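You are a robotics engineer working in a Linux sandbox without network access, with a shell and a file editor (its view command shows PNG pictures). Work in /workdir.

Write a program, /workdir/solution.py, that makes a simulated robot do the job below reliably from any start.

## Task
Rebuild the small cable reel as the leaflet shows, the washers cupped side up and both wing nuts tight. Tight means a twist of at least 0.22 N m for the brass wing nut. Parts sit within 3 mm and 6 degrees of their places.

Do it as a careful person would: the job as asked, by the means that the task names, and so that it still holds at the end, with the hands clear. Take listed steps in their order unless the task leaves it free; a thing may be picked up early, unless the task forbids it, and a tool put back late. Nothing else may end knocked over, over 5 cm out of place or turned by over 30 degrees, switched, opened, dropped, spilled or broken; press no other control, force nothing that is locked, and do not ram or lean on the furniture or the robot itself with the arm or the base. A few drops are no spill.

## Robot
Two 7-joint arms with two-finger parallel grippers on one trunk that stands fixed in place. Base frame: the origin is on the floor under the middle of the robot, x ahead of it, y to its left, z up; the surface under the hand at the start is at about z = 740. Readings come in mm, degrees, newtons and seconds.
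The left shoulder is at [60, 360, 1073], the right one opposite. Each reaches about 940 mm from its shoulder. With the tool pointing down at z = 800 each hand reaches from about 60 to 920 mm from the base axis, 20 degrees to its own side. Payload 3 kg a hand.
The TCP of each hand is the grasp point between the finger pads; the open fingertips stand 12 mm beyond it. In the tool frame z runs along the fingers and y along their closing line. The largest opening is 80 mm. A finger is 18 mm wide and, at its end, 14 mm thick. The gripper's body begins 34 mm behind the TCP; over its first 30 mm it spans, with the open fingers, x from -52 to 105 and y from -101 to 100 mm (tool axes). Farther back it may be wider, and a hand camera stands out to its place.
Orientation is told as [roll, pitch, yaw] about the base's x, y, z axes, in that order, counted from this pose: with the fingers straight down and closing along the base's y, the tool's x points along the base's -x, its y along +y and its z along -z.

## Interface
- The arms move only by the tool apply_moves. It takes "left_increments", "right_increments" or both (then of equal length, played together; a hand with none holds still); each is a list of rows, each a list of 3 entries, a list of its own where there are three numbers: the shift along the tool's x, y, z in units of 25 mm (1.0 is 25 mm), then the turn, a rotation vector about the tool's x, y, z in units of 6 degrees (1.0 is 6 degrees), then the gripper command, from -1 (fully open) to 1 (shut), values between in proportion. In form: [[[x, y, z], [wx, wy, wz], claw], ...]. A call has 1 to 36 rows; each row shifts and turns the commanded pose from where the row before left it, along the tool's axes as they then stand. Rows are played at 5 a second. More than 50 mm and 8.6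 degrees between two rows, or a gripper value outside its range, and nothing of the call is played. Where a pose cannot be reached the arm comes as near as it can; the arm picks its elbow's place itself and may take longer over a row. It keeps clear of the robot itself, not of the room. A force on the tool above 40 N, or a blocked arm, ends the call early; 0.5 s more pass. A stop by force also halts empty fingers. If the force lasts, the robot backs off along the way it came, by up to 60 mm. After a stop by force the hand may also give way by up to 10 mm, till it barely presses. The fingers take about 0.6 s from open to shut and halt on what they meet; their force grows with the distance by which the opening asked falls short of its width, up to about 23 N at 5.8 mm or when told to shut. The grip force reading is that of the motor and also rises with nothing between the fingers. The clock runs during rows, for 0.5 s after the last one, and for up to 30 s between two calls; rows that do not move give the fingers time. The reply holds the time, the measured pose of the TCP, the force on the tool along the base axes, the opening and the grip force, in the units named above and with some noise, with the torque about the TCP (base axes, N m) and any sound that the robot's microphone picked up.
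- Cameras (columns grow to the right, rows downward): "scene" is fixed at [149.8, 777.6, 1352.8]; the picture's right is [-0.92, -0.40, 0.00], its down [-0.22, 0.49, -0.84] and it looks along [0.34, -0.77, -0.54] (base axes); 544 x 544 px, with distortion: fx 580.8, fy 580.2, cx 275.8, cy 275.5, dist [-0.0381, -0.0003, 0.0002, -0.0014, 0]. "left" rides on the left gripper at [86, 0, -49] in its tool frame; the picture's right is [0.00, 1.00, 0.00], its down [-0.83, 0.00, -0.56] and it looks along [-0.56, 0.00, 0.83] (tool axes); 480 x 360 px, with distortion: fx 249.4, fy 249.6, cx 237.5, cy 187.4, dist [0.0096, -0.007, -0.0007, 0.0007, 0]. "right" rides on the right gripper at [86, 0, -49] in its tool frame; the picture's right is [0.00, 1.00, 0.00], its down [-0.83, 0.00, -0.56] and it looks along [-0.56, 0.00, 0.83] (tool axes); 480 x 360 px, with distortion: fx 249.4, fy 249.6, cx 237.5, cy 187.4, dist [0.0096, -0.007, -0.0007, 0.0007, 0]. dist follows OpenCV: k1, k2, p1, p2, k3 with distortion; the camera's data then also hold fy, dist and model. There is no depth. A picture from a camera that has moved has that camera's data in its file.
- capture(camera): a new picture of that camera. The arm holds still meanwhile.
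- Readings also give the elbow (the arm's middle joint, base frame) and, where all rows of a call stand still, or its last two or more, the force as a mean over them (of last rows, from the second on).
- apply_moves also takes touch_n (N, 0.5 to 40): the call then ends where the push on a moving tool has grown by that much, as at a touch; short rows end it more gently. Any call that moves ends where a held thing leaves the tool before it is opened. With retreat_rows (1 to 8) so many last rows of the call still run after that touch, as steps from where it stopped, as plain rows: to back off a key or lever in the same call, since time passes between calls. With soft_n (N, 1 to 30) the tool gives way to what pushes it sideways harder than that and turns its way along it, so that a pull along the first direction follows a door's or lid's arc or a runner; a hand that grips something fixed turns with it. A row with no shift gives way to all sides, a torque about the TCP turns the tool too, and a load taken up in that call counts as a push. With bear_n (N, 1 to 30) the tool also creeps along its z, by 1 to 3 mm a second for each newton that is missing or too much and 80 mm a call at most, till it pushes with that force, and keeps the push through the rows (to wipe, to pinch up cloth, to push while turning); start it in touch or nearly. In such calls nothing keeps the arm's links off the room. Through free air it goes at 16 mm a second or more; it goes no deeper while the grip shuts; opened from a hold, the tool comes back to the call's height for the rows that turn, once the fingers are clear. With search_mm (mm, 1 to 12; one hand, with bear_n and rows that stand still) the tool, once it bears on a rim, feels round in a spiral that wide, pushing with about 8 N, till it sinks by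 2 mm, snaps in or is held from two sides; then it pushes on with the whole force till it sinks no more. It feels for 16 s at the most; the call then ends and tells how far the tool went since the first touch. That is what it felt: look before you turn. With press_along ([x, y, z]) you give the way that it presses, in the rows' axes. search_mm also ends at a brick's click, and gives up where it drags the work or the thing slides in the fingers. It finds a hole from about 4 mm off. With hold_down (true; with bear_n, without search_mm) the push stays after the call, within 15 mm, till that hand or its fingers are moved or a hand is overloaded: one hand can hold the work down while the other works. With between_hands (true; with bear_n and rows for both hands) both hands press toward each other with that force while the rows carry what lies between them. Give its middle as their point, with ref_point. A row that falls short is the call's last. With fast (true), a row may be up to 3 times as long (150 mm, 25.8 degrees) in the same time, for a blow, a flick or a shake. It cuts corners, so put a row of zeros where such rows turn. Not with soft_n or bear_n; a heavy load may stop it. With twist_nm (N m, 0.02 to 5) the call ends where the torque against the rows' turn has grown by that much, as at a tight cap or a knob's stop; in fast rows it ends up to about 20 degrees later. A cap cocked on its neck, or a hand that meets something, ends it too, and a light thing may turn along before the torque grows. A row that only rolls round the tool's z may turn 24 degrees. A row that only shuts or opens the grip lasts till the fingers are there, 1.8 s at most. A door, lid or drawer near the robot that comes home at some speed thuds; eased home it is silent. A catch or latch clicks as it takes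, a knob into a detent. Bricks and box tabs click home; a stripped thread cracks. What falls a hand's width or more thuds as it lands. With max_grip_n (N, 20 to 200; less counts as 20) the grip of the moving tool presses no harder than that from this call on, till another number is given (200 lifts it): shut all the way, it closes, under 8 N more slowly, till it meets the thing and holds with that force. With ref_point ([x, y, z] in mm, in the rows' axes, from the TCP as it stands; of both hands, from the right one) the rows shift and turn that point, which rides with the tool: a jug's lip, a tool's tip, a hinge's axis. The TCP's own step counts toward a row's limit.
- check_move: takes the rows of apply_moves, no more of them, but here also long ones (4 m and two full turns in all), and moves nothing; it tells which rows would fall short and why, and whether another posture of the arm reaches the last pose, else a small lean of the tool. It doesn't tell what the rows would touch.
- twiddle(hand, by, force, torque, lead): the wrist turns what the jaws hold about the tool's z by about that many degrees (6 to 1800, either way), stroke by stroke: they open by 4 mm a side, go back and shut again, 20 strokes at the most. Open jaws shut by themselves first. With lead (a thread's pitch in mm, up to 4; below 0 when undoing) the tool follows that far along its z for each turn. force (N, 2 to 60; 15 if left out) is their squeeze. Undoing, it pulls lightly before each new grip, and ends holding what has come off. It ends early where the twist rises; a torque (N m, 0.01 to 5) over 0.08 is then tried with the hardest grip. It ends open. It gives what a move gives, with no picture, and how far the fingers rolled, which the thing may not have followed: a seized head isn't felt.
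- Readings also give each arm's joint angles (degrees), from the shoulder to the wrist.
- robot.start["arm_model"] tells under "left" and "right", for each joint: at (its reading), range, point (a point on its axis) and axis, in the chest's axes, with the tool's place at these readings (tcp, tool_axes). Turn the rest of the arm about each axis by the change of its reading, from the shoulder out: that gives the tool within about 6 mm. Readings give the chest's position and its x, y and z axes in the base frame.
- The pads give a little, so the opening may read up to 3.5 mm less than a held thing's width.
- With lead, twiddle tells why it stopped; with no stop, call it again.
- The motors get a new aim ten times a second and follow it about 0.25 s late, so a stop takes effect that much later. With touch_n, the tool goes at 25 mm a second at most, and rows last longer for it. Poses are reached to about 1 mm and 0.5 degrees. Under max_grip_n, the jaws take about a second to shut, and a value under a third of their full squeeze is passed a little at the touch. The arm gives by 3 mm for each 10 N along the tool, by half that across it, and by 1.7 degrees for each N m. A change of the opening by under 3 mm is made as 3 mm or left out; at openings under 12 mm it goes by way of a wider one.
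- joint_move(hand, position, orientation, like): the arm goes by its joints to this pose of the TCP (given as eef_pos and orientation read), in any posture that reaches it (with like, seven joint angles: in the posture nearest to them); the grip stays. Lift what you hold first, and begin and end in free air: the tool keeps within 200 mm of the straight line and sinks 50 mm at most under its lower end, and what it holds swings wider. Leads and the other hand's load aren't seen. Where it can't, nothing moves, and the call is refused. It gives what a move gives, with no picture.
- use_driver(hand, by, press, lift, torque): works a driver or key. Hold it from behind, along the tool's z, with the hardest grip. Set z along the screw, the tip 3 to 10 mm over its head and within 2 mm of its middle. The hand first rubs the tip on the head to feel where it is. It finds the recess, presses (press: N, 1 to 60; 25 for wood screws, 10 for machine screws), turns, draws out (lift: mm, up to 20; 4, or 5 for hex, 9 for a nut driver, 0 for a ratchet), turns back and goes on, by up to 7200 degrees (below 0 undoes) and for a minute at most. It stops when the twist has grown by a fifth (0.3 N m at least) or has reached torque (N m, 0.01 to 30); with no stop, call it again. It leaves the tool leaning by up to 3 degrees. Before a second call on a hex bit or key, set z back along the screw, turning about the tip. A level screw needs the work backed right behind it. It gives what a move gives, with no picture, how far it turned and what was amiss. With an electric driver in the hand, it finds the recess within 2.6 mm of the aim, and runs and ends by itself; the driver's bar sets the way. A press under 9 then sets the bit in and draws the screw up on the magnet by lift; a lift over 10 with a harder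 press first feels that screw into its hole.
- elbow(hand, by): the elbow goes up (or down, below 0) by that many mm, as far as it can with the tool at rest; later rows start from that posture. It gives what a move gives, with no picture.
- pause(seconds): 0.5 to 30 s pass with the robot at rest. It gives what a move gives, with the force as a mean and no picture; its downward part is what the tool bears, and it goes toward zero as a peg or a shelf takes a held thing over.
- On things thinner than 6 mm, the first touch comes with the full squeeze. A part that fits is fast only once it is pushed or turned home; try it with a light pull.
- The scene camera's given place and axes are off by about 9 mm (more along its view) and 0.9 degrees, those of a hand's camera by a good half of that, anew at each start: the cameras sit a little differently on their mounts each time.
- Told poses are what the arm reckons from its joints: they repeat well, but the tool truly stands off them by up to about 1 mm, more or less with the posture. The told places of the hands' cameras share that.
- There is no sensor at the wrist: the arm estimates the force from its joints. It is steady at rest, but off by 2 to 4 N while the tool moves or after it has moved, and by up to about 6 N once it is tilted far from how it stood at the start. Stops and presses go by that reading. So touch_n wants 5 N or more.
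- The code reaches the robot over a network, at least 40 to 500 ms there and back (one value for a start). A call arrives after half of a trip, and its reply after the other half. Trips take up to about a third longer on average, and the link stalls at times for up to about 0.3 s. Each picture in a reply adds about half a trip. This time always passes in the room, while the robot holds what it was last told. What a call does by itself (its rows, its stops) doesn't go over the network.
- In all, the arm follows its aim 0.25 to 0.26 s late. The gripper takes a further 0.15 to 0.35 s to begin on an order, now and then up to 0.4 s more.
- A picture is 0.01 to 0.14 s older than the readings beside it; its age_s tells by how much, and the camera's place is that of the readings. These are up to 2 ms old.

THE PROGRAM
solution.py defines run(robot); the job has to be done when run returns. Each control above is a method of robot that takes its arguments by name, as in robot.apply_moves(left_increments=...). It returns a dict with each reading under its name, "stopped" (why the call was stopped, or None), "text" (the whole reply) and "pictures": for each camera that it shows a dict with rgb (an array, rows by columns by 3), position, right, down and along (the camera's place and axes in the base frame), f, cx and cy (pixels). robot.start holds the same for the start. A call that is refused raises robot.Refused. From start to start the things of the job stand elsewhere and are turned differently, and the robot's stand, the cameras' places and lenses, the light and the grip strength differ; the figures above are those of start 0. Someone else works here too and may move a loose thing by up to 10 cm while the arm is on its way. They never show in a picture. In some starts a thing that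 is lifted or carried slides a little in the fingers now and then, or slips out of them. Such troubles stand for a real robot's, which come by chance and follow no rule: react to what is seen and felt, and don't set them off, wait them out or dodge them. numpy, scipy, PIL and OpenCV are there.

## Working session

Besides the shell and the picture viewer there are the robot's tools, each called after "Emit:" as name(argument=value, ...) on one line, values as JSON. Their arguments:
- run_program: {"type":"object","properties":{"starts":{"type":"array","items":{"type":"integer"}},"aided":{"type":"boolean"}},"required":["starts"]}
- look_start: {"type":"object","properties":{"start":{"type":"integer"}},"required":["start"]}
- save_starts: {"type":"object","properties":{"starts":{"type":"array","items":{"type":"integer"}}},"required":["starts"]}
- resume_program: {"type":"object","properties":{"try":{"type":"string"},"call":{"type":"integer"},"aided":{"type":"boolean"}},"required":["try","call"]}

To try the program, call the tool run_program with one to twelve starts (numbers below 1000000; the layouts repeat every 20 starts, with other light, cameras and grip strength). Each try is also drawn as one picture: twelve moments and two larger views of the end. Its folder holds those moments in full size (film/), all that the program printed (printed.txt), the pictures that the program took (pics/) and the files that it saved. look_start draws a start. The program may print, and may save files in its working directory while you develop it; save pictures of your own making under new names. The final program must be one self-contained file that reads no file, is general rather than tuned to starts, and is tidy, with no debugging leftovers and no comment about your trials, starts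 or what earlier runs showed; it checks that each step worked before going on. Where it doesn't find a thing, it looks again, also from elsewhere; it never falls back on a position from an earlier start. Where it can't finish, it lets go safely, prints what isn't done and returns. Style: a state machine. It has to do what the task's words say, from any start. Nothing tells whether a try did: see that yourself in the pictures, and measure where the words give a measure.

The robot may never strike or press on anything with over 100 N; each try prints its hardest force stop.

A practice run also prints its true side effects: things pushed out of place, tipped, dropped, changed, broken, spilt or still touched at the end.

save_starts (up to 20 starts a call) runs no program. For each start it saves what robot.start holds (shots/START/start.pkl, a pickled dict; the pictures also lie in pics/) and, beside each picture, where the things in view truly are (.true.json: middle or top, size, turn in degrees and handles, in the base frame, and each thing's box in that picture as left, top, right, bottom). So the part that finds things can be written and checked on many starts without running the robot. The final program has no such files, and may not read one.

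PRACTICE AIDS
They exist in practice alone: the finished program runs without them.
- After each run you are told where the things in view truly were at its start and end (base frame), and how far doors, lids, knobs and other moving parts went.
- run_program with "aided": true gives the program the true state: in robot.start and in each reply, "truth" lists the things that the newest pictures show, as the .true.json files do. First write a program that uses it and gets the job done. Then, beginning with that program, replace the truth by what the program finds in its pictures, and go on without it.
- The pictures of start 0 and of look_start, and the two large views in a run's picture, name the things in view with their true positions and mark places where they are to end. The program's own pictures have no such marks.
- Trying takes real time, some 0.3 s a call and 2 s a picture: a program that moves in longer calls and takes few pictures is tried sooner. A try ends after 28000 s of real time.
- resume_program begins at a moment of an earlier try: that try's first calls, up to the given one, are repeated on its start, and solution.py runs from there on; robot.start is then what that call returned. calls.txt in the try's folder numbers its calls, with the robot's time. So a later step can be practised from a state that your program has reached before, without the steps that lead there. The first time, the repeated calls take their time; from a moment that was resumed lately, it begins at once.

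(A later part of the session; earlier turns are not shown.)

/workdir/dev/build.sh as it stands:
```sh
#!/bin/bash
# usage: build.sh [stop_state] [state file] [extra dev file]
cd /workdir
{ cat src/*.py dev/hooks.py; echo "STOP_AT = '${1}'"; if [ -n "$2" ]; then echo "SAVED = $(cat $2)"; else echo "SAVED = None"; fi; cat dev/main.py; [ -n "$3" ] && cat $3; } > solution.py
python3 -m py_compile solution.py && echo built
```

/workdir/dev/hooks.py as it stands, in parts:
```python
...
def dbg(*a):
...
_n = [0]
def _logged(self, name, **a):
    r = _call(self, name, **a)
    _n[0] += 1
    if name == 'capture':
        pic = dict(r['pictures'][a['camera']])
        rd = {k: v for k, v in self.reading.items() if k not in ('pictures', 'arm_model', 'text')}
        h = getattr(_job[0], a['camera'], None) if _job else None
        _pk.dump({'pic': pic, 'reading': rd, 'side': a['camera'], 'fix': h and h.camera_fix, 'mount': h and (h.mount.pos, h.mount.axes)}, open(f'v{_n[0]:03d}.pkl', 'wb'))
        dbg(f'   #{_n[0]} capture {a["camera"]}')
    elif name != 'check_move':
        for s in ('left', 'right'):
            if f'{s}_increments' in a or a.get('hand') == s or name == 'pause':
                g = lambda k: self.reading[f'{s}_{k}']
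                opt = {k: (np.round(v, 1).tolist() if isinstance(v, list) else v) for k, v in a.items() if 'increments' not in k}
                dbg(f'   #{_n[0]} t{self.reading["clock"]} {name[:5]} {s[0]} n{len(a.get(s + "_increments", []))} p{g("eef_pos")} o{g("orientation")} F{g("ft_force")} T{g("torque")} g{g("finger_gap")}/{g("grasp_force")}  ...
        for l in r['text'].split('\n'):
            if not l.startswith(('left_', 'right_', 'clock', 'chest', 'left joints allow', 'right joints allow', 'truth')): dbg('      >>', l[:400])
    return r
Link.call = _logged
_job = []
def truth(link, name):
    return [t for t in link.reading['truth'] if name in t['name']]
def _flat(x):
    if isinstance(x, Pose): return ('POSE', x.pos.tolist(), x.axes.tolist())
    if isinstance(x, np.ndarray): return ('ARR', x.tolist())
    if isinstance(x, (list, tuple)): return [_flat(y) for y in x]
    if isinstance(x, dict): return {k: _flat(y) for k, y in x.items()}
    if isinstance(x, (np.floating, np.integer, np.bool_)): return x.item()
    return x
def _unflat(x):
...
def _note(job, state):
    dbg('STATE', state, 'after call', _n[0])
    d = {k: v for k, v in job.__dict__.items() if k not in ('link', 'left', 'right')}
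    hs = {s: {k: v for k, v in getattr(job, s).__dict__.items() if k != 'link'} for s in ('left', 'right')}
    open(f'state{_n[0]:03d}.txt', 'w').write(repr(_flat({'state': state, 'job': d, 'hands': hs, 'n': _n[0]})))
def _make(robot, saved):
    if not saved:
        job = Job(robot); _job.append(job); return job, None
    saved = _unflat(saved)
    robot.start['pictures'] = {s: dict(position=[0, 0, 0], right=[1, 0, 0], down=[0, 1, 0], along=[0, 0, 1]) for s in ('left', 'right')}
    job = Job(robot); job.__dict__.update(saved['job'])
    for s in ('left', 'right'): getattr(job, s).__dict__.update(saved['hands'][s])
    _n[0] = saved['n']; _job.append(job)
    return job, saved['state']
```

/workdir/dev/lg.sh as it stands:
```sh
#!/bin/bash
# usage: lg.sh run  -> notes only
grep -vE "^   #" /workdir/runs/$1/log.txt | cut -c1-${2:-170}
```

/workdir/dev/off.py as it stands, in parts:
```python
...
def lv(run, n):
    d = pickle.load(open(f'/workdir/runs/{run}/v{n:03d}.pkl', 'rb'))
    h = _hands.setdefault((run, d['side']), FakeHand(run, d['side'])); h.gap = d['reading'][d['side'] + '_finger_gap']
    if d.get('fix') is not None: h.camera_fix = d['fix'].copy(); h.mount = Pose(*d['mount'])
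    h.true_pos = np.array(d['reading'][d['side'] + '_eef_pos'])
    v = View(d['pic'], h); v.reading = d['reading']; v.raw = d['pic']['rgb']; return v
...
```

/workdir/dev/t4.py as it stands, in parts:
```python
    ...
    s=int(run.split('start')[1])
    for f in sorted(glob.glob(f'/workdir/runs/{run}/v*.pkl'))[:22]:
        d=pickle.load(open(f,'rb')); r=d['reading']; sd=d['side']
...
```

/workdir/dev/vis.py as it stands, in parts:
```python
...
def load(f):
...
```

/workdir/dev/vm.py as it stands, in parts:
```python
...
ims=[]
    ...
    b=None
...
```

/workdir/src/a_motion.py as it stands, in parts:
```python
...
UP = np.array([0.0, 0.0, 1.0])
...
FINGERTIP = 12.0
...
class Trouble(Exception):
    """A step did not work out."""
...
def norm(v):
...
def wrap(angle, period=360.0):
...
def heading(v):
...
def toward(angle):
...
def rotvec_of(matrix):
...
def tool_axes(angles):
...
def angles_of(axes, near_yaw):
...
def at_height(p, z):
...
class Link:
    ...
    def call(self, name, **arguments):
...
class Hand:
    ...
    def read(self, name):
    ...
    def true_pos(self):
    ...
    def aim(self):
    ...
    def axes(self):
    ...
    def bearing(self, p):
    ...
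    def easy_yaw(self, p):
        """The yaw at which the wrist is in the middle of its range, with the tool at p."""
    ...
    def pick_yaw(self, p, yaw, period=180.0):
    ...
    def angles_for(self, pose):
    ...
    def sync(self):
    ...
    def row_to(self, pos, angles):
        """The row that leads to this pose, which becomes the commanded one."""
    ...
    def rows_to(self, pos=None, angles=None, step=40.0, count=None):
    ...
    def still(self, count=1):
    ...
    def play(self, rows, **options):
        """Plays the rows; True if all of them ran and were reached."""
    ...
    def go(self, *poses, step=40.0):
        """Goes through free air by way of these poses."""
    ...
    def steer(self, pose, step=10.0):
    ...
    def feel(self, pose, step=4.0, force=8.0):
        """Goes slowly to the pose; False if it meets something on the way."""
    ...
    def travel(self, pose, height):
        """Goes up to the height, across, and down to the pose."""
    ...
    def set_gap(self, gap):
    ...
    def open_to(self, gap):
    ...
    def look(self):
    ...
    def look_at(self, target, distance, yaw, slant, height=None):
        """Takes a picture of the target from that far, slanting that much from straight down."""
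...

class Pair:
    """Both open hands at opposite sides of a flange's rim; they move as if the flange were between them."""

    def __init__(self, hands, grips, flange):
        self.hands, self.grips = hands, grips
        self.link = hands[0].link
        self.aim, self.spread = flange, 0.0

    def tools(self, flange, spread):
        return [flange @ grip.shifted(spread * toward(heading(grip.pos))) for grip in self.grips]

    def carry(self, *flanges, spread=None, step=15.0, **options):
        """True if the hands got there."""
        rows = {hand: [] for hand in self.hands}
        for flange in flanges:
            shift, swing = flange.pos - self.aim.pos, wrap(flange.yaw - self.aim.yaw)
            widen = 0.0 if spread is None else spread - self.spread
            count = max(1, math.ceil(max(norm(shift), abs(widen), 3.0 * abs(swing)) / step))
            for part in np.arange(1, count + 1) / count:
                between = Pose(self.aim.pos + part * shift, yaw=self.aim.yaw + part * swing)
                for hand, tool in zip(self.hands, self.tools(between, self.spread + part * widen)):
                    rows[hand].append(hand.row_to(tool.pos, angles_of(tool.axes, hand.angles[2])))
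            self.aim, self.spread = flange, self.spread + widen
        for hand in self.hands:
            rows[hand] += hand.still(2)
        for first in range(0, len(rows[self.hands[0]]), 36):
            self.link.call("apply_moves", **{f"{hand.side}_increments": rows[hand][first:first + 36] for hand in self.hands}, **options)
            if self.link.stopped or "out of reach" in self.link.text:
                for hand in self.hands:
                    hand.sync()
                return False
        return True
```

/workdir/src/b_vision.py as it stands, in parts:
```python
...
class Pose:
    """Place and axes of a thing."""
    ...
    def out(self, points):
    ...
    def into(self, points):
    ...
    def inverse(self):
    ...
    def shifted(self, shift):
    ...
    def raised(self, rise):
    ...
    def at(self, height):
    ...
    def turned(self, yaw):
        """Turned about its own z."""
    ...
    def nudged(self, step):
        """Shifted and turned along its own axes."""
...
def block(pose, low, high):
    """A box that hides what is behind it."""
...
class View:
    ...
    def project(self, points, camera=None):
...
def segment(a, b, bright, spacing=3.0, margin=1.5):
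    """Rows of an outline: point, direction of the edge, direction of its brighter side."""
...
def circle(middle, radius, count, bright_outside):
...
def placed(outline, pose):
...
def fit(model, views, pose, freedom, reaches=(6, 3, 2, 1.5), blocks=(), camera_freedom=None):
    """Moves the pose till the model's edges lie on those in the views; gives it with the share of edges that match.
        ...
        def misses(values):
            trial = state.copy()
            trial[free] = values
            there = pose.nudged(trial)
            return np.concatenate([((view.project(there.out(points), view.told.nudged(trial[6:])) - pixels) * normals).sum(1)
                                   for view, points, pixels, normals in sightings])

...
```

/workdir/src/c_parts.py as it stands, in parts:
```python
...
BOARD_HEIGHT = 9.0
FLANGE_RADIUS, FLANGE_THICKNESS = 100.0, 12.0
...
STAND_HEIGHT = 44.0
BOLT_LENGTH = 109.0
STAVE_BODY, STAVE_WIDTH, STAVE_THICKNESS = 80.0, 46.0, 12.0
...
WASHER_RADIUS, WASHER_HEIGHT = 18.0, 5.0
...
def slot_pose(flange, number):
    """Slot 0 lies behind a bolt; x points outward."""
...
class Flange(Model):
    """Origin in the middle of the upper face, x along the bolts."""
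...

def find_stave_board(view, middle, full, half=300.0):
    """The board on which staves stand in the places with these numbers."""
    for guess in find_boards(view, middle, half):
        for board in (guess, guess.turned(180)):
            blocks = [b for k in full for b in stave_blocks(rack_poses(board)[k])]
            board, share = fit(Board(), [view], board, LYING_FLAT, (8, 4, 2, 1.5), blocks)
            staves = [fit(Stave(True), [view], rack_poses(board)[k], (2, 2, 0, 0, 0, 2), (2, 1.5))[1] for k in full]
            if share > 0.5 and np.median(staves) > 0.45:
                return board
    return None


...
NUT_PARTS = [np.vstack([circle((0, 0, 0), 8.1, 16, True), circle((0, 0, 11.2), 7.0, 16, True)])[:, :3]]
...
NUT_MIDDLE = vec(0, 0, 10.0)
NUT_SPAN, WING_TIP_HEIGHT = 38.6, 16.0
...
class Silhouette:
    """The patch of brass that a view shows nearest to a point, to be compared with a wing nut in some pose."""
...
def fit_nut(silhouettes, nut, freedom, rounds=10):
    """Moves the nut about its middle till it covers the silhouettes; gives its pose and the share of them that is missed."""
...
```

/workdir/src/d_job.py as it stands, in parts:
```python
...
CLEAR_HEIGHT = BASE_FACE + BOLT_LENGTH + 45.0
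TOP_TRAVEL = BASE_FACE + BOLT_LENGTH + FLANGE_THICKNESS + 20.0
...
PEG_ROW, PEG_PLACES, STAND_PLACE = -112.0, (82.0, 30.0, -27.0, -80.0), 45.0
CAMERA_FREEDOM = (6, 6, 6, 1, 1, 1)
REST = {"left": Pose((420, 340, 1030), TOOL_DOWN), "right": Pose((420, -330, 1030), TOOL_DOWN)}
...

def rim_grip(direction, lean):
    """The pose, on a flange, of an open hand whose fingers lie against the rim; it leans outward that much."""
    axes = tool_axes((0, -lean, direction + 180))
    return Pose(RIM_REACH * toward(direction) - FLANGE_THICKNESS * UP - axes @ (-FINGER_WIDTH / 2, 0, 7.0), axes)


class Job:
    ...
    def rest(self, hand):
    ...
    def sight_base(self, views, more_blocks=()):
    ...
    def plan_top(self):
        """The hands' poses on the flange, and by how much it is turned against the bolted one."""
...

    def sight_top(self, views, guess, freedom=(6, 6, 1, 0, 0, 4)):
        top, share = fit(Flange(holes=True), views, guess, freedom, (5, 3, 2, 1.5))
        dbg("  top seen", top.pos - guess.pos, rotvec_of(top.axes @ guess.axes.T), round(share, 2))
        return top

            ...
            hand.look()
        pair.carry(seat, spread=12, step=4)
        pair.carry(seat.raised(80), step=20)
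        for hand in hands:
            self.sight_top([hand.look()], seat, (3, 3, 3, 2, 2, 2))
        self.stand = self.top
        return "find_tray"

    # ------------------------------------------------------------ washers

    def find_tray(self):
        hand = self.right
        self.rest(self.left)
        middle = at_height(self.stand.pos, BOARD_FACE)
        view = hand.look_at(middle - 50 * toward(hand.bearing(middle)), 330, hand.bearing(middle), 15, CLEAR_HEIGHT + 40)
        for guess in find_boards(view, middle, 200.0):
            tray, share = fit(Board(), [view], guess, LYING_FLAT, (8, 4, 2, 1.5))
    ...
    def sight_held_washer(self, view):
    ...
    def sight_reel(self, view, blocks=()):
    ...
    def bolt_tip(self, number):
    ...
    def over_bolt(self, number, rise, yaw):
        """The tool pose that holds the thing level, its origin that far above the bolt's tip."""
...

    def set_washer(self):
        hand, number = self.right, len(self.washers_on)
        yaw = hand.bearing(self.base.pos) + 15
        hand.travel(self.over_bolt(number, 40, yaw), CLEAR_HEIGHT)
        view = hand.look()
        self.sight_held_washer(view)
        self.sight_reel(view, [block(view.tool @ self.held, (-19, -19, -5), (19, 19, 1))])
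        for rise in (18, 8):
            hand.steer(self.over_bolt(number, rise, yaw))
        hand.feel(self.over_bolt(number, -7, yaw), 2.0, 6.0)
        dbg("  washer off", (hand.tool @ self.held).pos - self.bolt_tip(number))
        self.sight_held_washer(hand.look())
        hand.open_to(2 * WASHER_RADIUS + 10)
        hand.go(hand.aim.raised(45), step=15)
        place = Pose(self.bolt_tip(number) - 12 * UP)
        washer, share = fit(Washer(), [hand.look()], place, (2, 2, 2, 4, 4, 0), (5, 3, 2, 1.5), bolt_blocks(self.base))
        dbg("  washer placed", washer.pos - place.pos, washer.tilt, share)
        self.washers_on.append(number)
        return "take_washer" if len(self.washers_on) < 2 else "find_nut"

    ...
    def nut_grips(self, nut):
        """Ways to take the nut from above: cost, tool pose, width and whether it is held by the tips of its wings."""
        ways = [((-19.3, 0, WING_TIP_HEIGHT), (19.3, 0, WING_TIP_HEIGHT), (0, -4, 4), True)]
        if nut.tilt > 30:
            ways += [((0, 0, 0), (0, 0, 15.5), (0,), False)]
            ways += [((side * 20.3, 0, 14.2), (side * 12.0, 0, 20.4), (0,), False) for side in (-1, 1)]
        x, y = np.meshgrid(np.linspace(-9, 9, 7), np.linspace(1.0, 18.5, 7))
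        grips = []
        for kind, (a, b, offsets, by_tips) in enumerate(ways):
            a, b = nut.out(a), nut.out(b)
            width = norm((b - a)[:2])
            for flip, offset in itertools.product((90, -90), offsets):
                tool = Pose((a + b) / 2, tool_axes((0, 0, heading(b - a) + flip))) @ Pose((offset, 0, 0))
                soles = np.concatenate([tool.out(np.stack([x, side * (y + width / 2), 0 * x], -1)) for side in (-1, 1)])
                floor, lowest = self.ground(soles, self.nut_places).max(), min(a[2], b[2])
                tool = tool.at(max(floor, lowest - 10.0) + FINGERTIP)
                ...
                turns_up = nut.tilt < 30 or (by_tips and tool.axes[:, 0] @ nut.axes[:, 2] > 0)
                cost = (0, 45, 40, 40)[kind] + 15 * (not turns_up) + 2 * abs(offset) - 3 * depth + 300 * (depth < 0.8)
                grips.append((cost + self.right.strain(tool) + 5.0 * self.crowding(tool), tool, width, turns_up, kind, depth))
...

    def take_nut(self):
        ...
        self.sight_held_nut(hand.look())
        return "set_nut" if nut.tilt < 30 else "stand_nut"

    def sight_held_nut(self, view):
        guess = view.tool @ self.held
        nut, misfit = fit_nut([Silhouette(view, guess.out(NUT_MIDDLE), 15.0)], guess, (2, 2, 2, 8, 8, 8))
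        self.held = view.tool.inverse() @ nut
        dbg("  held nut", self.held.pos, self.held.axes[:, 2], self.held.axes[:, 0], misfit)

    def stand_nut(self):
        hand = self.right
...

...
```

View /workdir/m.png

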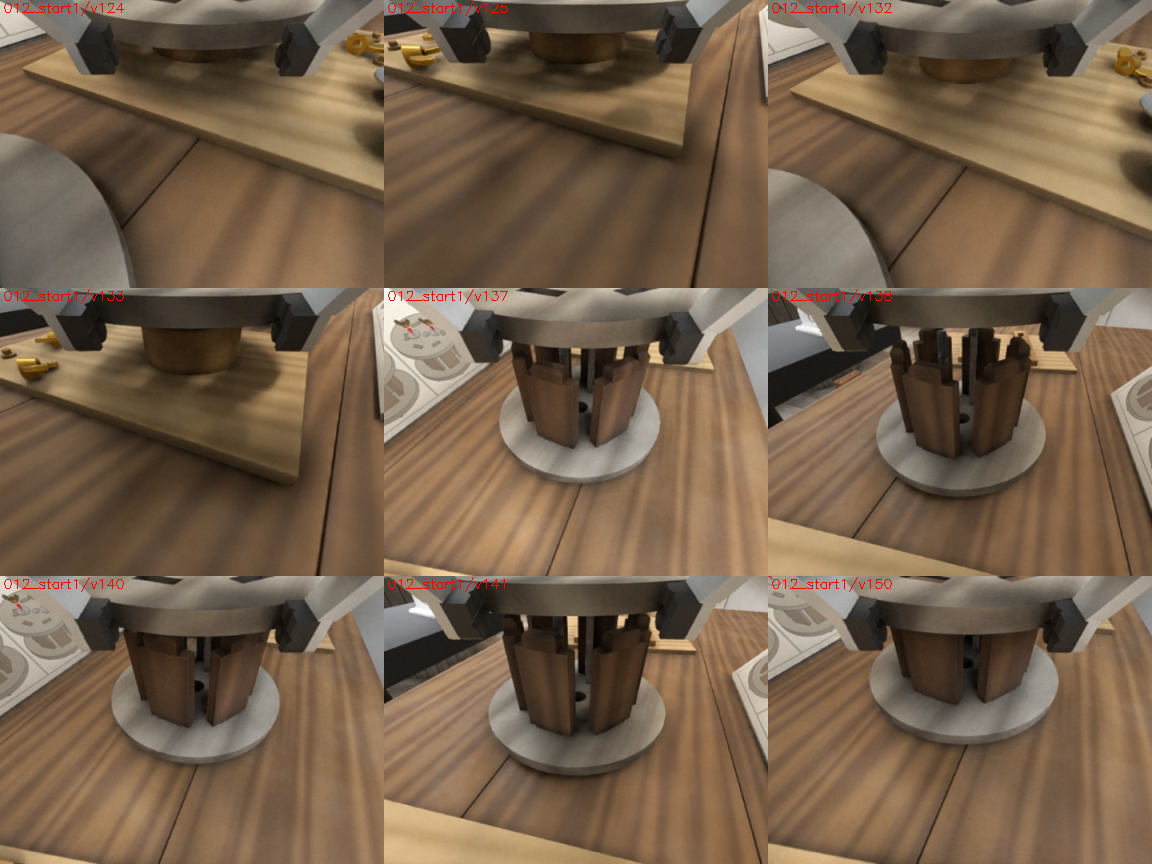

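```bash
cd /workdir && python3 - <<'EOF'
import re
p='src/a_motion.py'; s=open(p).read()
i=s.index('class Pair:')
s=s[:i]+'''class Pair:
    """Both open hands at opposite sides of a flange's rim; they move as if the flange were between them."""

    def __init__(self, hands, grips, flange, spread):
        self.hands, self.grips = hands, grips
        self.link = hands[0].link
        self.aim, self.spread = flange, spread

    def tools(self, flange, spread):
        return [flange @ grip.shifted(spread * toward(heading(grip.pos))) for grip in self.grips]

    def middle(self, places):
        """Where the flange is with the tools at these places."""
        tools = [tool.pos for tool in self.tools(self.aim, self.spread)]
        swing = wrap(heading(places[0] - places[1]) - heading(tools[0] - tools[1]))
        return self.aim.shifted(np.mean(places, 0) - np.mean(tools, 0)).turned(swing)

    @property
    def flange(self):
        return self.middle([hand.true_pos for hand in self.hands])

    @property
    def squeeze(self):
        """By how much each hand is kept from coming nearer to the other."""
        left, right = self.hands
        return (norm(left.true_pos - right.true_pos) - norm(left.pos - right.pos)) / 2

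    def led(self, flange):
        """The pose to ask for so as to get the flange there, if the arms go on lagging as they do now."""
        return flange.shifted(self.aim.pos - self.flange.pos).turned(wrap(self.aim.yaw - self.flange.yaw))

    def carry(self, *flanges, spread=None, step=15.0, **options):
        """True if the hands got there."""
        rows = {hand: [] for hand in self.hands}
        for flange in flanges:
            shift, swing = flange.pos - self.aim.pos, wrap(flange.yaw - self.aim.yaw)
            widen = 0.0 if spread is None else spread - self.spread
            count = max(1, math.ceil(max(norm(shift), abs(widen), 3.0 * abs(swing)) / step))
            for part in np.arange(1, count + 1) / count:
                between = Pose(self.aim.pos + part * shift, yaw=self.aim.yaw + part * swing)
                for hand, tool in zip(self.hands, self.tools(between, self.spread + part * widen)):
                    rows[hand].append(hand.row_to(tool.pos, angles_of(tool.axes, hand.angles[2])))
            self.aim, self.spread = flange, self.spread + widen
        for hand in self.hands:
            rows[hand] += hand.still(2)
        for first in range(0, len(rows[self.hands[0]]), 36):
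            self.link.call("apply_moves", **{f"{hand.side}_increments": rows[hand][first:first + 36] for hand in self.hands}, **options)
            if self.link.stopped or "out of reach" in self.link.text:
                for hand in self.hands:
                    hand.sync()
                self.aim = self.flange
                return False
        return True
'''
open(p,'w').write(s)

p='src/b_vision.py'; s=open(p).read()
s=s.replace('''            return np.concatenate([((view.project(there.out(points), view.told.nudged(trial[6:])) - pixels) * normals).sum(1)
                                   for view, points, pixels, normals in sightings])''','''            return np.concatenate([((view.project(there.out(points), view.told.nudged(trial[6:])) - pixels) * normals).sum(1)
                                   for view, points, pixels, normals in sightings])''')
open(p,'w').write(s)

p='src/d_job.py'; s=open(p).read()
i=s.index('    def sight_top(self'); j=s.index('    # ------------------------------------------------------------ washers')
s=s[:i]+'''    def sight_top(self, view, guess, freedom=(6, 6, 1, 0, 0, 4)):
        top, share = fit(Flange(holes=True), [view], guess, freedom, (5, 3, 2, 1.5))
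        dbg("  top seen", top.pos - guess.pos, rotvec_of(top.axes @ guess.axes.T), round(share, 2))
        if share < 0.5:
            raise Trouble("the loose flange is not where it was")
        return top

    def take_top(self):
        hands = (self.left, self.right)
        self.sight_base([self.left.look_at(self.base.pos, 280, self.left.bearing(self.base.pos), 15, CLEAR_HEIGHT)])
        grips, self.half_turn = self.plan_top()
        pair = self.pair = Pair(hands, grips, self.top.at(TOP_TRAVEL + 20), 12.0)
        for hand, tool in zip(hands, pair.tools(pair.aim, pair.spread)):
            hand.set_gap(80)
            hand.travel(tool, tool.pos[2] + 30)
        self.stand = self.top = between(*[self.sight_top(hand.look(), self.top) for hand in hands])
        pair.carry(self.top.at(pair.aim.pos[2]), self.top.raised(25), step=25)
        if not pair.carry(pair.led(self.top), step=5, touch_n=8):
            raise Trouble("the fingers met something beside the flange")
        pair.carry(pair.led(self.top), spread=1.0, step=4)
        pair.carry(pair.led(self.top), spread=-5.0, step=2)
        self.held = pair.flange.inverse() @ self.top
        pair.carry(pair.aim.raised(15), step=5)
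        dbg("  squeeze", pair.squeeze, self.held.pos, self.held.yaw)
        if pair.squeeze < 2.0:
            raise Trouble("the flange is not between the hands")
        return "set_top"

    def set_top(self):
        pair = self.pair

        def seat(rise):
            return self.base.raised(STAVE_BODY + FLANGE_THICKNESS + rise).turned(self.half_turn + self.held.yaw * -1)

        tips = BOLT_LENGTH - STAVE_BODY
        pair.carry(pair.aim.at(TOP_TRAVEL), seat(0).at(TOP_TRAVEL), seat(tips + 8))
        dbg("  squeeze", pair.squeeze)
        bases = []
        for hand in pair.hands:
            base, share = fit(Drum(), [hand.look()], self.base, (6, 6, 2, 0, 0, 4), (5, 3, 2, 1.5), [block(pair.flange, (-100, -100, -13), (100, 100, 1))])
            dbg("  base seen", base.pos - self.base.pos, round(base.yaw - self.base.yaw, 2), round(share, 2))
            bases.append(base)
        self.base = between(*bases)
        for offset in SEARCH:
            pair.carry(pair.led(seat(tips + 3).shifted(offset)), step=4)
            pair.carry(pair.led(seat(tips + 2).shifted(offset)), step=4)
            dbg("  top off", pair.flange.pos - seat(tips).pos, wrap(pair.flange.yaw - seat(0).yaw))
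            pair.carry(pair.led(seat(tips - 7).shifted(offset)), step=2)
            lag = pair.flange.pos[2] - seat(tips - 7).pos[2]
            dbg("  lag", lag, [hand.read("ft_force") for hand in pair.hands])
            if lag < 2.5:
                break
            pair.carry(pair.aim.raised(10), step=4)
        else:
            raise Trouble("the flange does not go over the bolts")
        pair.carry(pair.led(seat(14)), step=4)
        pair.carry(pair.led(seat(-2)), step=2)
        dbg("  lag", pair.flange.pos - seat(0).pos, [hand.read("ft_force") for hand in pair.hands])
        pair.carry(pair.aim.raised(2), spread=12, step=3)
        pair.carry(pair.aim.raised(80), step=20)
        for hand in pair.hands:
            self.sight_top(hand.look(), seat(0), (3, 3, 3, 2, 2, 2))
        return "find_tray"

'''+s[j:]

s=s.replace('''def rim_grip(''','''SEARCH = [np.zeros(3)] + [radius * toward(angle) for radius, step in ((0.9, 90), (1.7, 45)) for angle in range(0, 360, step)]


def between(a, b):
    return Pose((a.pos + b.pos) / 2, yaw=a.yaw + wrap(b.yaw - a.yaw) / 2)


def rim_grip(''')

i=s.index('        for rise in (18, 8):\n'); j=s.index('        hand.open_to(2 * WASHER_RADIUS + 10)\n        hand.go(hand.aim.raised(45)')
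s=s[:i]+'''        hand.steer(self.over_bolt(number, 16, yaw))
        self.slip_over(hand, lambda rise: self.over_bolt(number, rise, yaw), 7.0, -7.0)
        self.sight_held_washer(hand.look())
'''+s[j:]
s=s.replace('''    def set_washer(self):''','''    def slip_over(self, hand, pose_at, above, below):
        """Lowers the held thing from the one height to the other; where it meets an edge, tries beside that place."""
        for offset in SEARCH:
            hand.steer(pose_at(above).shifted(offset))
            hand.feel(pose_at(below).shifted(offset), 1.5, 5.0)
            dbg("  off", hand.true_pos - pose_at(below).pos)
            if hand.true_pos[2] < pose_at(below).pos[2] + 2.0:
                return
            hand.go(hand.aim.at(pose_at(above).pos[2]))
        raise Trouble("it does not go over the bolt")

    def set_washer(self):''')

s=s.replace('''15 * (not turns_up)''','''40 * (not turns_up)''')
s=s.replace('''        return "set_nut" if nut.tilt < 30 else "stand_nut"''','''        return "set_nut" if nut.tilt < 30 else "stand_nut" if turns_up else "lay_nut"''')
s=s.replace('''(2, 2, 2, 8, 8, 8))
        self.held = view''','''(2, 2, 2, 8, 8, 8) if guess.tilt > 30 else (1, 1, 1, 1, 1, 1))
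        self.held = view''')
i=s.index('    def stand_nut(self):')
s=s[:i]+'''    def put_on_stand(self, axes):
        hand = self.right
        top = self.tray.out((STAND_PLACE, 0, STAND_HEIGHT - BOARD_HEIGHT))
        nut = Pose((0, 0, 0), axes) @ self.held
        fingers = Pose((0, 0, 0), axes).out([(x, 0, FINGERTIP) for x in (-9, 9)])
        lowest = np.vstack([nut.out(np.vstack(NUT_PARTS)), fingers])[:, 2].min()
        tool = Pose(at_height(top - nut.out(NUT_MIDDLE), top[2] - lowest), axes)
        level = Pose(tool.pos + 50 * UP, tool_axes((0, 0, hand.angles_for(tool)[2])))
        hand.go(hand.aim.at(top[2] + 70), level, tool.raised(50), tool.raised(8), step=25)
        hand.feel(tool.raised(-3), 1.5, 5.0)
        dbg("  down", hand.true_pos - tool.pos)
        hand.open_to(hand.gap + 12)
        hand.go(hand.aim.raised(55), step=15)
        self.nut_place = top + NUT_MIDDLE
        return "take_nut"

    def lay_nut(self):
        bore = tool_axes((0, 0, 0)) @ self.held.axes[:, 2]
        top = self.tray.out((STAND_PLACE, 0, 0))
        yaw = self.right.pick_yaw(top, self.right.easy_yaw(top) + 180 - heading(bore), 360)
        return self.put_on_stand(tool_axes((0, 0, np.clip(yaw, self.right.easy_yaw(top) - 120, self.right.easy_yaw(top) + 120))))

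    def stand_nut(self):
        return self.put_on_stand(tool_axes((0, 76, self.right.bearing(self.tray.out((STAND_PLACE, 0, 0))) + 160)))

    def set_nut(self):
        hand, number = self.right, len(self.nuts_on)
        yaw = hand.easy_yaw(self.base.pos) + 90
        self.held.axes = np.array([[0, 1, 0], [1, 0, 0], [0, 0, -1.0]])
        hand.travel(self.over_bolt(number, 28, yaw), CLEAR_HEIGHT + 10)
        view = hand.look()
        self.sight_held_nut(view)
        self.sight_reel(view, [block(view.tool @ self.held, (-20, -9, -1), (20, 9, 22))])
        hand.steer(self.over_bolt(number, 12, yaw))
        self.slip_over(hand, lambda rise: self.over_bolt(number, rise, yaw), 3.0, -4.0)
        hand.feel(self.over_bolt(number, -10, yaw), 1.0, 5.0)
        dbg("  nut off", (hand.tool @ self.held).pos - self.bolt_tip(number))
        hand.play(hand.rows_to(hand.pos - 2.0 * UP, hand.angles - (0, 0, 180), count=15) + hand.still(2))
        self.nut = hand.tool @ self.held
        dbg("  nut off", self.nut.pos - self.bolt_tip(number))
        hand.open_to(NUT_SPAN + 14)
        self.nuts_on.append(number)
        return "run_down"

    def sight_nut(self, hand, number):
        view = hand.look()
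        nut, misfit = fit_nut([Silhouette(view, self.nut.out(NUT_MIDDLE), 15.0)], self.nut, (0.7, 0.7, 3, 0.5, 0.5, 20))
        dbg("  nut seen", nut.pos - self.bolt_tip(number), nut.yaw, misfit)
        self.nut = Pose(nut.pos, yaw=nut.yaw)

    def clamp_nut(self, hand):
        """Takes the nut by its barrel, so that the fingers' edges drive the wings, and bears down on it."""
        place = self.nut.pos + (FINGERTIP + 6.0) * UP
        yaw = hand.easy_yaw(place) + 60 + (self.nut.yaw - 12 - hand.easy_yaw(place) - 60 + 90) % 180 - 90
        hand.set_gap(NUT_SPAN + 14)
        hand.go(Pose(place, tool_axes((0, 0, yaw))))
        hand.steer(Pose(place, hand.axes))
        hand.open_to(0)
        if abs(hand.gap - 14.5) > 3:
            raise Trouble("the fingers are not on the nut's barrel")
        hand.go(hand.aim.raised(-PRESS))

    def free_nut(self, hand, turned):
        self.nut = Pose(at_height(hand.true_pos, self.nut.pos[2] - turned / 180.0), yaw=hand.tool.yaw + 22)
        hand.go(hand.aim.at(hand.true_pos[2]))
        hand.open_to(NUT_SPAN + 14)

    def run_down(self):
        hand, number = self.right, self.nuts_on[-1]
        for stroke in range(16):
            self.sight_nut(hand, number)
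            self.clamp_nut(hand)
            start = hand.angles[2]
            free = hand.play(hand.rows_to(hand.pos - UP, hand.angles - (0, 0, 180), count=15) + hand.still(2), twist_nm=0.45)
            self.free_nut(hand, start - hand.angles[2])
            if not free:
                return "tighten"
        raise Trouble("the nut does not come down")

    def tighten(self):
        hand, number = self.right, self.nuts_on[-1]
        self.sight_nut(hand, number)
        self.clamp_nut(hand)
        start, twists = hand.angles[2], [hand.read("torque")[2]]
        while len(twists) < 13 and (len(twists) < 3 or min(twists[-2:]) < 0.42):
            hand.play(hand.rows_to(angles=hand.angles - (0, 0, 6), count=2) + hand.still(2))
            twists.append(hand.read("torque")[2])
        dbg("  twists", np.array(twists))
        self.free_nut(hand, start - hand.angles[2])
        hand.go(hand.aim.raised(45))
        self.sight_reel(hand.look())
        return "find_nut" if len(self.nuts_on) < 2 else "finish"

    def finish(self):
        self.rest(self.right)
        return None
'''
s=s.replace('CAMERA_FREEDOM =','PRESS = 10.0\nCAMERA_FREEDOM =')
open(p,'w').write(s)

p='src/c_parts.py'; s=open(p).read()
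s=s.replace('''def find_stave_board(''','''class Drum(Model):
    """The bolted flange with all its staves, seen from the side."""
    either_way = True

    def plane(self, view):
        return view.rgb[..., 2]

    def outline(self, eye):
        staves = [slot_pose(Pose((0, 0, 0)), k) for k in range(6)]
        edges = [circle((0, 0, 0), FLANGE_RADIUS - 0.3, 140, False)]
        edges = [Flange(()).outline(eye)[14:]]
        for stave in staves:
            if stave.into(eye)[0] > 20:
                edges.append(placed(segment((6, -23, 0), (6, 23, 0), -UP, 2.0), stave))
                edges += [placed(segment((6, y, 0), (6, y, 25), (0, y / 23, 0), 2.0), stave) for y in (-22.85, 22.85) if np.sign(y) * stave.into(eye)[1] < 23]
        edges = np.vstack(edges)
        return edges[edges[:, :2] @ eye[:2] > -20.0 * norm(eye[:2])]


def find_stave_board(''')
open(p,'w').write(s)
EOF
python3 - <<'EOF'
import re
p='/workdir/dev/hooks.py'; s=open(p).read()
s=s.replace('''        dbg(f'   #{_n[0]} capture {a["camera"]}')''','''        dbg(f'   #{_n[0]} capture {a["camera"]}')
        _watch(r)''')
s=s.replace('''_job = []
''','''_job = []
_known = []
def _watch(r):
    for t in r.get('truth') or []:
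        c = np.array(t['centre']); same = [k for k in _known if k[0] == t['name'] and norm(k[1] - c) < 6]
        if same: same[0][1] = c
        else:
            _known.append([t['name'], c])
            if _n[0] > 0 and (c[2] < 815 or 'leaf' in t['name']): dbg('   NEW', _n[0], t['name'], c, t['yaw'], t['tilt'])
''')
s=s.replace("job = Job(robot); _job.append(job); return job, None","_watch(robot.start); job = Job(robot); _job.append(job); return job, None")
s=s.replace("if k not in ('link', 'left', 'right')}","if k not in ('link', 'left', 'right', 'pair')}")
open(p,'w').write(s)
EOF
dev/build.sh "" runs/010_start1/state115.txt
```

```text
built
```

Emit:
resume_program(try="010_start1", call=115, aided=true)

```text
start 1: the program ran to its end; ended at 793 s after 276 calls; force stops 0; side effects: none; picture: runs/024_start1/film.png
truly, at the start (base frame, mm): bolted reel flange middle [568.0, 23.0, 803.0], turned -95.0 degrees; reel stave middle [476.0, 373.0, 801.0], turned 12.0 degrees; reel stave middle [491.0, 307.0, 801.0], turned 12.0 degrees; reel stave middle [505.0, 240.0, 801.0], turned 12.0 degrees; reel stave middle [594.0, 398.0, 801.0], turned 12.0 degrees; reel stave middle [608.0, 332.0, 801.0], turned 12.0 degrees; reel stave middle [622.0, 265.0, 801.0], turned 12.0 degrees; loose reel flange middle [599.0, -234.0, 790.0], turned -82.0 degrees; cupped washer middle [432.0, -174.0, 761.0], turned -82.0 degrees; cupped washer middle [439.0, -225.0, 761.0], turned -82.0 degrees; brass wing nut middle [463.0, -297.0, 757.0], turned -34.0 degrees; brass wing nut middle [525.0, -340.0, 757.0], turned 143.0 degrees; stave board middle [549.0, 319.0, 750.0], turned -78.0 degrees; leaflet middle [854.0, -38.0, 873.0], turned -91.0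 degrees; flange board middle [554.0, -240.0, 762.0], turned -82.0 degrees
truly, at the end (base frame, mm): bolted reel flange middle [571.0, 30.0, 803.0], turned -102.0 degrees; reel stave middle [516.0, 11.0, 797.0], turned 19.0 degrees; reel stave middle [527.0, 68.0, 797.0], turned -41.0 degrees; reel stave middle [582.0, 87.0, 797.0], turned -101.0 degrees; reel stave middle [626.0, 48.0, 797.0], turned -161.0 degrees; reel stave middle [614.0, -8.0, 797.0], turned 139.0 degrees; reel stave middle [559.0, -27.0, 797.0], turned -102.0 degrees; loose reel flange middle [570.0, 30.0, 843.0], turned -101.0 degrees; cupped washer middle [564.0, -4.0, 851.0], turned -116.0 degrees; cupped washer middle [578.0, 62.0, 851.0], turned 165.0 degrees; brass wing nut middle [461.0, -295.0, 757.0], turned -33.0 degrees; brass wing nut middle [578.0, 63.0, 861.0], turned 43.0 degrees; leaflet middle [854.0, -38.0, 873.0], turned -91.0 degrees; stave board middle [549.0, 319.0, 750.0], turned -78.0 degrees; flange board middle [554.0, -240.0, 762.0], turned -82.0 degrees
TROUBLE tighten the reel is not where it was
```

```bash
cd /workdir && dev/lg.sh 024_start1 130 | grep -v NEW
```

```text
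STATE take_top after call 115
  base seen [0.05 0.13 0.14] -0.0 1.0
  top plan 17.55 (0, array([123., 110.]), 8, 16, 241, 8, 9)
  top seen [-1.28  0.81 -0.32] [ 0.    0.   -0.18] 0.98
  top seen [-0.5  -0.15 -0.38] [ 0.    0.   -0.06] 0.94
  squeeze 4.66 [ 0.53  0.04 -0.06] -0.35
STATE set_top after call 126
  squeeze 4.43
  base seen [ 0.12 -0.03 -0.41] 0.61 0.91
  base seen [ 0.81 -0.08 -0.23] 1.8 0.77
  top off [ 0.06 -0.03  1.73] -0.1
  lag 0.83 [array([-4.6,  7.4, -0.3]), array([ 6.2, -7.6,  0.6])]
  lag [ 0.51  0.37 -1.12] [array([-5.6,  9.6,  5.5]), array([ 2.8, -7.5,  1.4])]
  top seen [-0.06 -0.06  0.49] [-0.07 -0.07 -0.25] 0.87
  top seen [ 0.83 -0.82  0.86] [ 0.12 -0.02 -0.19] 0.85
STATE find_tray after call 138
  tray [ 554.72 -240.84  749.  ] 7.81 0.98 [43.96  0.48  0.  ]
STATE take_washer after call 141
  washers [array([ 432.04, -174.68,  765.2 ]), array([ 439.05, -225.73,  765.23])]
  washer seen [ 439.08 -225.44  764.07] 1.0
  held washer [1.14 0.28 4.84] [ 0.04  0.01 -1.  ] 0.84
STATE set_washer after call 150
  held washer [1.26 0.21 4.75] [ 0.04  0.   -1.  ] 0.97
  reel seen [ 1.18 -0.24  0.25] 0.2 0.91
      >> stopped in row 4 (right hand): the force on the tool changed by as much as was asked; the commanded pose now lies on the 
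  off [ 0.47  0.06 10.86]
      >> stopped in row 5 (right hand): the force on the tool changed by as much as was asked; the commanded pose now lies on the 
  off [ 0.67 -0.14 10.86]
  off [-0.73  0.16 -0.24]
  held washer [1.35 0.36 4.48] [ 0.01  0.01 -1.  ] 0.5
  washer placed [-0.48  0.19  0.21] 1.32 0.91
STATE take_washer after call 165
  washers [array([ 432.07, -174.95,  765.13])]
  washer seen [ 432.19 -174.03  764.14] 1.0
  held washer [0.63 0.33 4.3 ] [ 0.04  0.   -1.  ] 1.0
STATE set_washer after call 174
  held washer [0.93 0.31 4.13] [ 0.03  0.   -1.  ] 0.81
  reel seen [-0.3  -0.15  0.14] 0.06 0.93
      >> stopped in row 6 (right hand): the force on the tool changed by as much as was asked; the commanded pose now lies on the 
  off [ 0.32  0.42 11.73]
      >> stopped in row 4 (right hand): the force on the tool changed by as much as was asked; the commanded pose now lies on the 
  off [ 0.92 -0.48 12.13]
      >> stopped in row 3 (right hand): the force on the tool changed by as much as was asked; the commanded pose now lies on the 
  off [-0.38  1.02 11.63]
  off [-0.88  0.02  0.43]
  held washer [1.18 0.06 4.38] [ 0.01 -0.   -1.  ] 0.34
  washer placed [-0.75  0.51  0.28] 1.38 0.83
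STATE find_nut after call 192
  nuts [array([ 463.76, -293.51,  757.  ]), array([ 523.14, -339.52,  757.  ])]
STATE take_nut after call 194
  nut found [ 522.78 -338.83  756.01] 86.68 142.5 -0.31 0.0331171
  nut grip 35.75 [ 526.34 -334.02  761.  ] 36.74 False 0 1.45
  nut seen [ 0.63  0.31 -0.28] 0.025689894
      >> stopped in row 7 (right hand): the force on the tool changed by as much as was asked; the commanded pose now lies on the 
  down [ 0.4  -0.36  0.4 ]
  held nut [14.34  0.05  7.69] [-1.    0.01 -0.05] [-0.    0.96  0.3 ] 0.069414146
STATE lay_nut after call 206
  down [ 0.25 -0.   -3.44]
STATE take_nut after call 210
  nut found [ 601.98 -234.96  791.82] 90.69 -91.89 -0.31 0.016860941
  nut grip -4.08 [ 595.98 -234.74  796.  ] 36.7 True 0 1.76
  nut seen [-0.42  0.4   0.35] 0.012718281
      >> stopped in row 7 (right hand): the force on the tool changed by as much as was asked; the commanded pose now lies on the 
  down [ 0.04 -0.39  0.5 ]
  held nut [-17.72   0.27   5.58] [1.   0.02 0.  ] [ 0.01 -0.96  0.29] 0.055401534
STATE stand_nut after call 222
      >> stopped in row 8 (right hand): the force on the tool changed by as much as was asked; the commanded pose now lies on the 
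  down [-0.01  0.38 -1.29]
STATE take_nut after call 227
  nut found [ 595.47 -233.31  793.46] 0.47 65.86 -0.01 0.036175095
  nut grip -16.35 [ 595.51 -233.28  801.32] 38.6 True 0 6.0
  nut seen [-0.88  0.12  0.64] 0.030605888
  down [0.2  0.32 0.78]
  held nut [ 0.02  0.29 18.5 ] [-0. -0. -1.] [-0.  1. -0.] 0.026172468
STATE set_nut after call 238
  held nut [-1.15  0.42 18.63] [ 0.03 -0.   -1.  ] [-0.  1. -0.] 0.049675487
  reel seen [ 0.6  -0.07 -0.36] -0.07 0.87
  off [-0.12  0.32  0.22]
      >> stopped in row 7 (right hand): the force on the tool changed by as much as was asked; the commanded pose now lies on the 
  nut off [ 0.12 -0.21 -7.88]
  nut off [ 1.57  0.76 -8.38]
STATE run_down after call 246
  nut seen [ 3.19  0.43 -9.56] 82.25 0.06870464
  nut seen [ 3.21 -0.92 -9.32] 91.03 0.10641246
  nut seen [ 2.69  0.23 -7.81] 98.84 0.09923493
  nut seen [ 2.8  -0.79 -9.19] 106.15 0.11024129
  nut seen [ 2.35 -0.32 -9.41] 115.61 0.12284921
  nut seen [  2.84  -1.23 -10.74] 124.82 0.14148882
  nut seen [ 2.56 -0.45 -9.65] 133.36 0.16524719
  nut seen [  3.41  -2.22 -11.68] 141.03 0.16417944
  nut seen [  3.25  -1.2  -11.7 ] 150.61 0.16746688
  nut seen [  4.07  -0.81 -12.34] 159.36 0.19737832
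  nut seen [  4.23  -0.52 -13.09] 168.34 0.21630655
  nut seen [  4.89   0.41 -13.67] 176.21 0.2300731
  nut seen [  5.43   0.46 -14.37] -174.63 0.21790422
  nut seen [  5.48   0.97 -14.89] -165.53 0.21793368
  nut seen [  7.49   1.34 -17.03] -157.3 0.51283437
      >> stopped in row 10 (right hand): the torque grew by the amount asked; the commanded pose is now the measured one
STATE tighten after call 368
  nut seen [  7.69   5.47 -14.86] -79.44 0.2680256
  twists [-0.14  0.03  0.04 -0.05 -0.04  0.02  0.05  0.08  0.1   0.17  0.15  0.06  0.13]
  reel seen [-0.54  3.06  0.42] -2.83 0.14
TROUBLE the reel is not where it was
```

```bash
cd /workdir && cat > dev/tv.py <<'EOF'
import sys,glob,pickle
# usage: tv.py run first last name...
run,a,b=sys.argv[1],int(sys.argv[2]),int(sys.argv[3])
for f in sorted(glob.glob(f'/workdir/runs/{run}/v*.pkl'),key=lambda f:int(f.split('/v')[-1][:-4])):
    n=int(f.split('/v')[-1][:-4])
    if a<=n<=b:
        d=pickle.load(open(f,'rb')); r=d['reading']
        print(n,d['side'][0],r.get(d['side']+'_eef_pos'),' '.join(f"{t['name'].split()[0][:4]}{t['name'].split()[-1][:3]}{[int(x) for x in t['centre']]}/{int(t['yaw'])}/{t['tilt']}".replace(' ','') for t in r.get('truth',[]) if any(k in t['name'] for k in sys.argv[4:])))
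EOF
python3 dev/tv.py 024_start1 238 400 nut bolted; grep -E "#(24[0-9]|25[0-9]) " runs/024_start1/log.txt | sed 's/ j\[.*\]//' | cut -c1-170; python3 dev/vm.py m.png 4 1.5 runs/024_start1/v{238,240,247,255,303,359}.pkl:140,0,340,170
```

```text
238 r [595.0, -232.9, 822.0] boltfla[568,23,803]/-95/0 brasnut[461,-295,757]/-33/90 brasnut[595,-233,814]/66/0
240 r [570.4, 57.1, 911.9] boltfla[568,23,803]/-95/0 brasnut[461,-295,757]/-33/90 brasnut[569,57,904]/-98/0
247 r [571.8, 57.2, 875.9] boltfla[569,24,803]/-95/0 brasnut[461,-295,757]/-33/90 brasnut[572,58,868]/82/0
256 r [574.3, 56.9, 871.2] boltfla[571,24,803]/-96/0 brasnut[461,-295,757]/-33/90 brasnut[574,58,869]/-88/0
265 r [573.7, 57.5, 873.1] boltfla[570,23,803]/-95/0 brasnut[461,-295,757]/-33/90 brasnut[573,57,869]/101/0
273 r [573.7, 56.7, 875.1] boltfla[570,23,803]/-95/0 brasnut[461,-295,757]/-33/90 brasnut[573,57,868]/-72/0
281 r [573.2, 57.7, 871.7] boltfla[570,23,803]/-95/0 brasnut[461,-295,757]/-33/90 brasnut[573,57,867]/117/0
289 r [573.5, 56.3, 871.6] boltfla[570,23,803]/-95/0 brasnut[461,-295,757]/-33/90 brasnut[573,57,867]/-54/0
297 r [573.3, 56.9, 871.3] boltfla[570,22,803]/-95/0 brasnut[461,-295,757]/-33/90 brasnut[574,56,866]/135/0
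305 r [574.1, 54.7, 872.6] boltfla[570,22,803]/-95/0 brasnut[461,-295,757]/-33/90 brasnut[573,56,866]/-38/0
313 r [573.3, 56.6, 869.7] boltfla[570,22,803]/-95/0 brasnut[461,-295,757]/-33/90 brasnut[573,56,865]/152/0
321 r [574.0, 56.8, 869.8] boltfla[571,23,803]/-96/0 brasnut[461,-295,757]/-33/90 brasnut[574,56,864]/-19/0
329 r [573.8, 57.1, 868.9] boltfla[571,23,803]/-96/0 brasnut[461,-295,757]/-33/90 brasnut[574,57,864]/170/0
337 r [574.4, 57.8, 870.4] boltfla[571,24,803]/-97/0 brasnut[461,-295,757]/-33/90 brasnut[575,58,863]/-2/0
345 r [575.2, 57.5, 867.6] boltfla[571,24,803]/-97/0 brasnut[461,-295,757]/-33/90 brasnut[575,58,863]/-173/0
353 r [575.2, 57.9, 867.0] boltfla[572,24,803]/-97/0 brasnut[461,-295,757]/-33/90 brasnut[576,58,862]/16/0
361 r [576.5, 57.2, 867.6] boltfla[572,25,803]/-97/0 brasnut[461,-295,757]/-33/90 brasnut[576,58,861]/-157/0
369 r [578.1, 60.1, 866.3] boltfla[572,30,803]/-101/0 brasnut[461,-295,757]/-33/90 brasnut[578,63,861]/103/0
389 r [578.7, 62.8, 912.5] boltfla[571,30,803]/-102/0 brasnut[461,-295,757]/-33/90 brasnut[578,63,861]/43/0
390 l [421.3, 341.0, 1030.7] boltfla[571,30,803]/-102/0 brasnut[461,-295,757]/-33/90 brasnut[578,63,861]/43/0
391 r [578.7, 62.8, 912.5] boltfla[571,30,803]/-102/0 brasnut[461,-295,757]/-33/90 brasnut[578,63,861]/43/0
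   #240 capture right
   #241 t453.2 apply r n4 p[571.2,57.5,896.8] o[-0.1,1.4,172.3] F[-0.5,-0.7,0.2] T[-0.04,-0.07,-0.14] g37.6/36.8 
   #242 t454.6 apply r n3 p[571.5,56.9,887.4] o[-0.4,1.7,172.3] F[0.4,0.0,0.2] T[-0.05,0.03,-0.07] g37.6/36.7 
   #243 t456.4 apply r n5 p[571.4,57.4,880.5] o[-0.1,2.0,171.8] F[0.0,-0.4,0.6] T[0.0,-0.04,0.04] g37.6/36.5 {'touch_n': 5.0}
   #244 t458.8 apply r n7 p[571.7,56.9,876.4] o[-0.1,1.5,171.8] F[0.0,-1.1,0.9] T[0.06,-0.02,0.06] g37.6/37.0 {'touch_n': 5.0}
   #245 t463.1 apply r n17 p[571.7,57.3,875.9] o[-0.1,1.4,-8.2] F[-2.9,1.8,3.0] T[-0.08,-0.02,0.09] g37.6/36.1 
   #246 t464.7 apply r n1 p[571.8,57.2,875.9] o[-0.1,1.4,-8.2] F[-0.4,-0.4,1.0] T[-0.09,-0.05,-0.01] g52.6/0.1 
   #247 capture right
   #248 t468.5 apply r n12 p[573.5,57.4,875.0] o[0.2,0.2,70.3] F[-1.2,0.0,-0.2] T[-0.05,-0.14,-0.05] g52.6/0.0 
   #249 t469.9 apply r n3 p[574.9,57.2,874.0] o[-0.1,-0.3,70.3] F[-0.9,0.0,0.4] T[-0.05,-0.04,0.1] g52.6/0.1 
   #250 t471.5 apply r n1 p[574.7,57.7,874.1] o[0.0,-0.3,70.3] F[-1.1,1.2,0.4] T[0.02,-0.03,0.1] g14.7/36.9 
   #251 t472.9 apply r n3 p[574.7,57.7,874.0] o[-0.2,-0.5,70.2] F[-4.8,-2.4,18.8] T[-0.07,0.04,0.04] g14.7/36.8 
   #252 t477.2 apply r n17 p[574.4,56.7,870.3] o[-0.2,-0.2,-109.7] F[-8.8,-3.1,17.3] T[-0.16,-0.01,-0.03] g14.3/36.8 {'twist_nm': 0.45}
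   #253 t485.2 apply r n36 p[574.0,57.2,870.9] o[-0.3,-0.4,178.1] F[-3.4,1.6,1.9] T[-0.08,-0.02,-0.09] g14.3/37.3 
   #254 t488.2 apply r n11 p[574.3,56.9,871.2] o[-0.4,-0.4,-109.9] F[0.3,-0.2,-0.4] T[-0.02,0.03,-0.13] g14.3/37.0 
   #255 t489.7 apply r n1 p[574.3,56.9,871.2] o[-0.4,-0.4,-109.9] F[-0.1,0.5,-0.5] T[-0.01,0.06,-0.13] g52.1/0.0 
   #256 capture right
   #257 t495.8 apply r n24 p[574.3,55.6,875.6] o[0.2,-0.1,79.3] F[0.5,-0.2,-0.1] T[0.01,0.04,-0.09] g52.1/0.2 
   #258 t497.2 apply r n3 p[573.7,56.4,874.8] o[-0.2,0.2,78.8] F[0.4,0.2,0.3] T[-0.02,-0.03,-0.05] g52.1/0.1 
   #259 t499.0 apply r n1 p[573.7,56.5,874.8] o[-0.2,0.2,78.8] F[0.0,-0.1,0.6] T[0.05,-0.07,-0.1] g14.3/36.9 Traceback (most recent call last):
  File "/workdir/dev/vm.py", line 8, in <module>
    d=pickle.load(open(f,'rb')); im=d['pic']['rgb'][...,::-1]
                  ~~~~^^^^^^^^
FileNotFoundError: [Errno 2] No such file or directory: 'runs/024_start1/v255.pkl'
```

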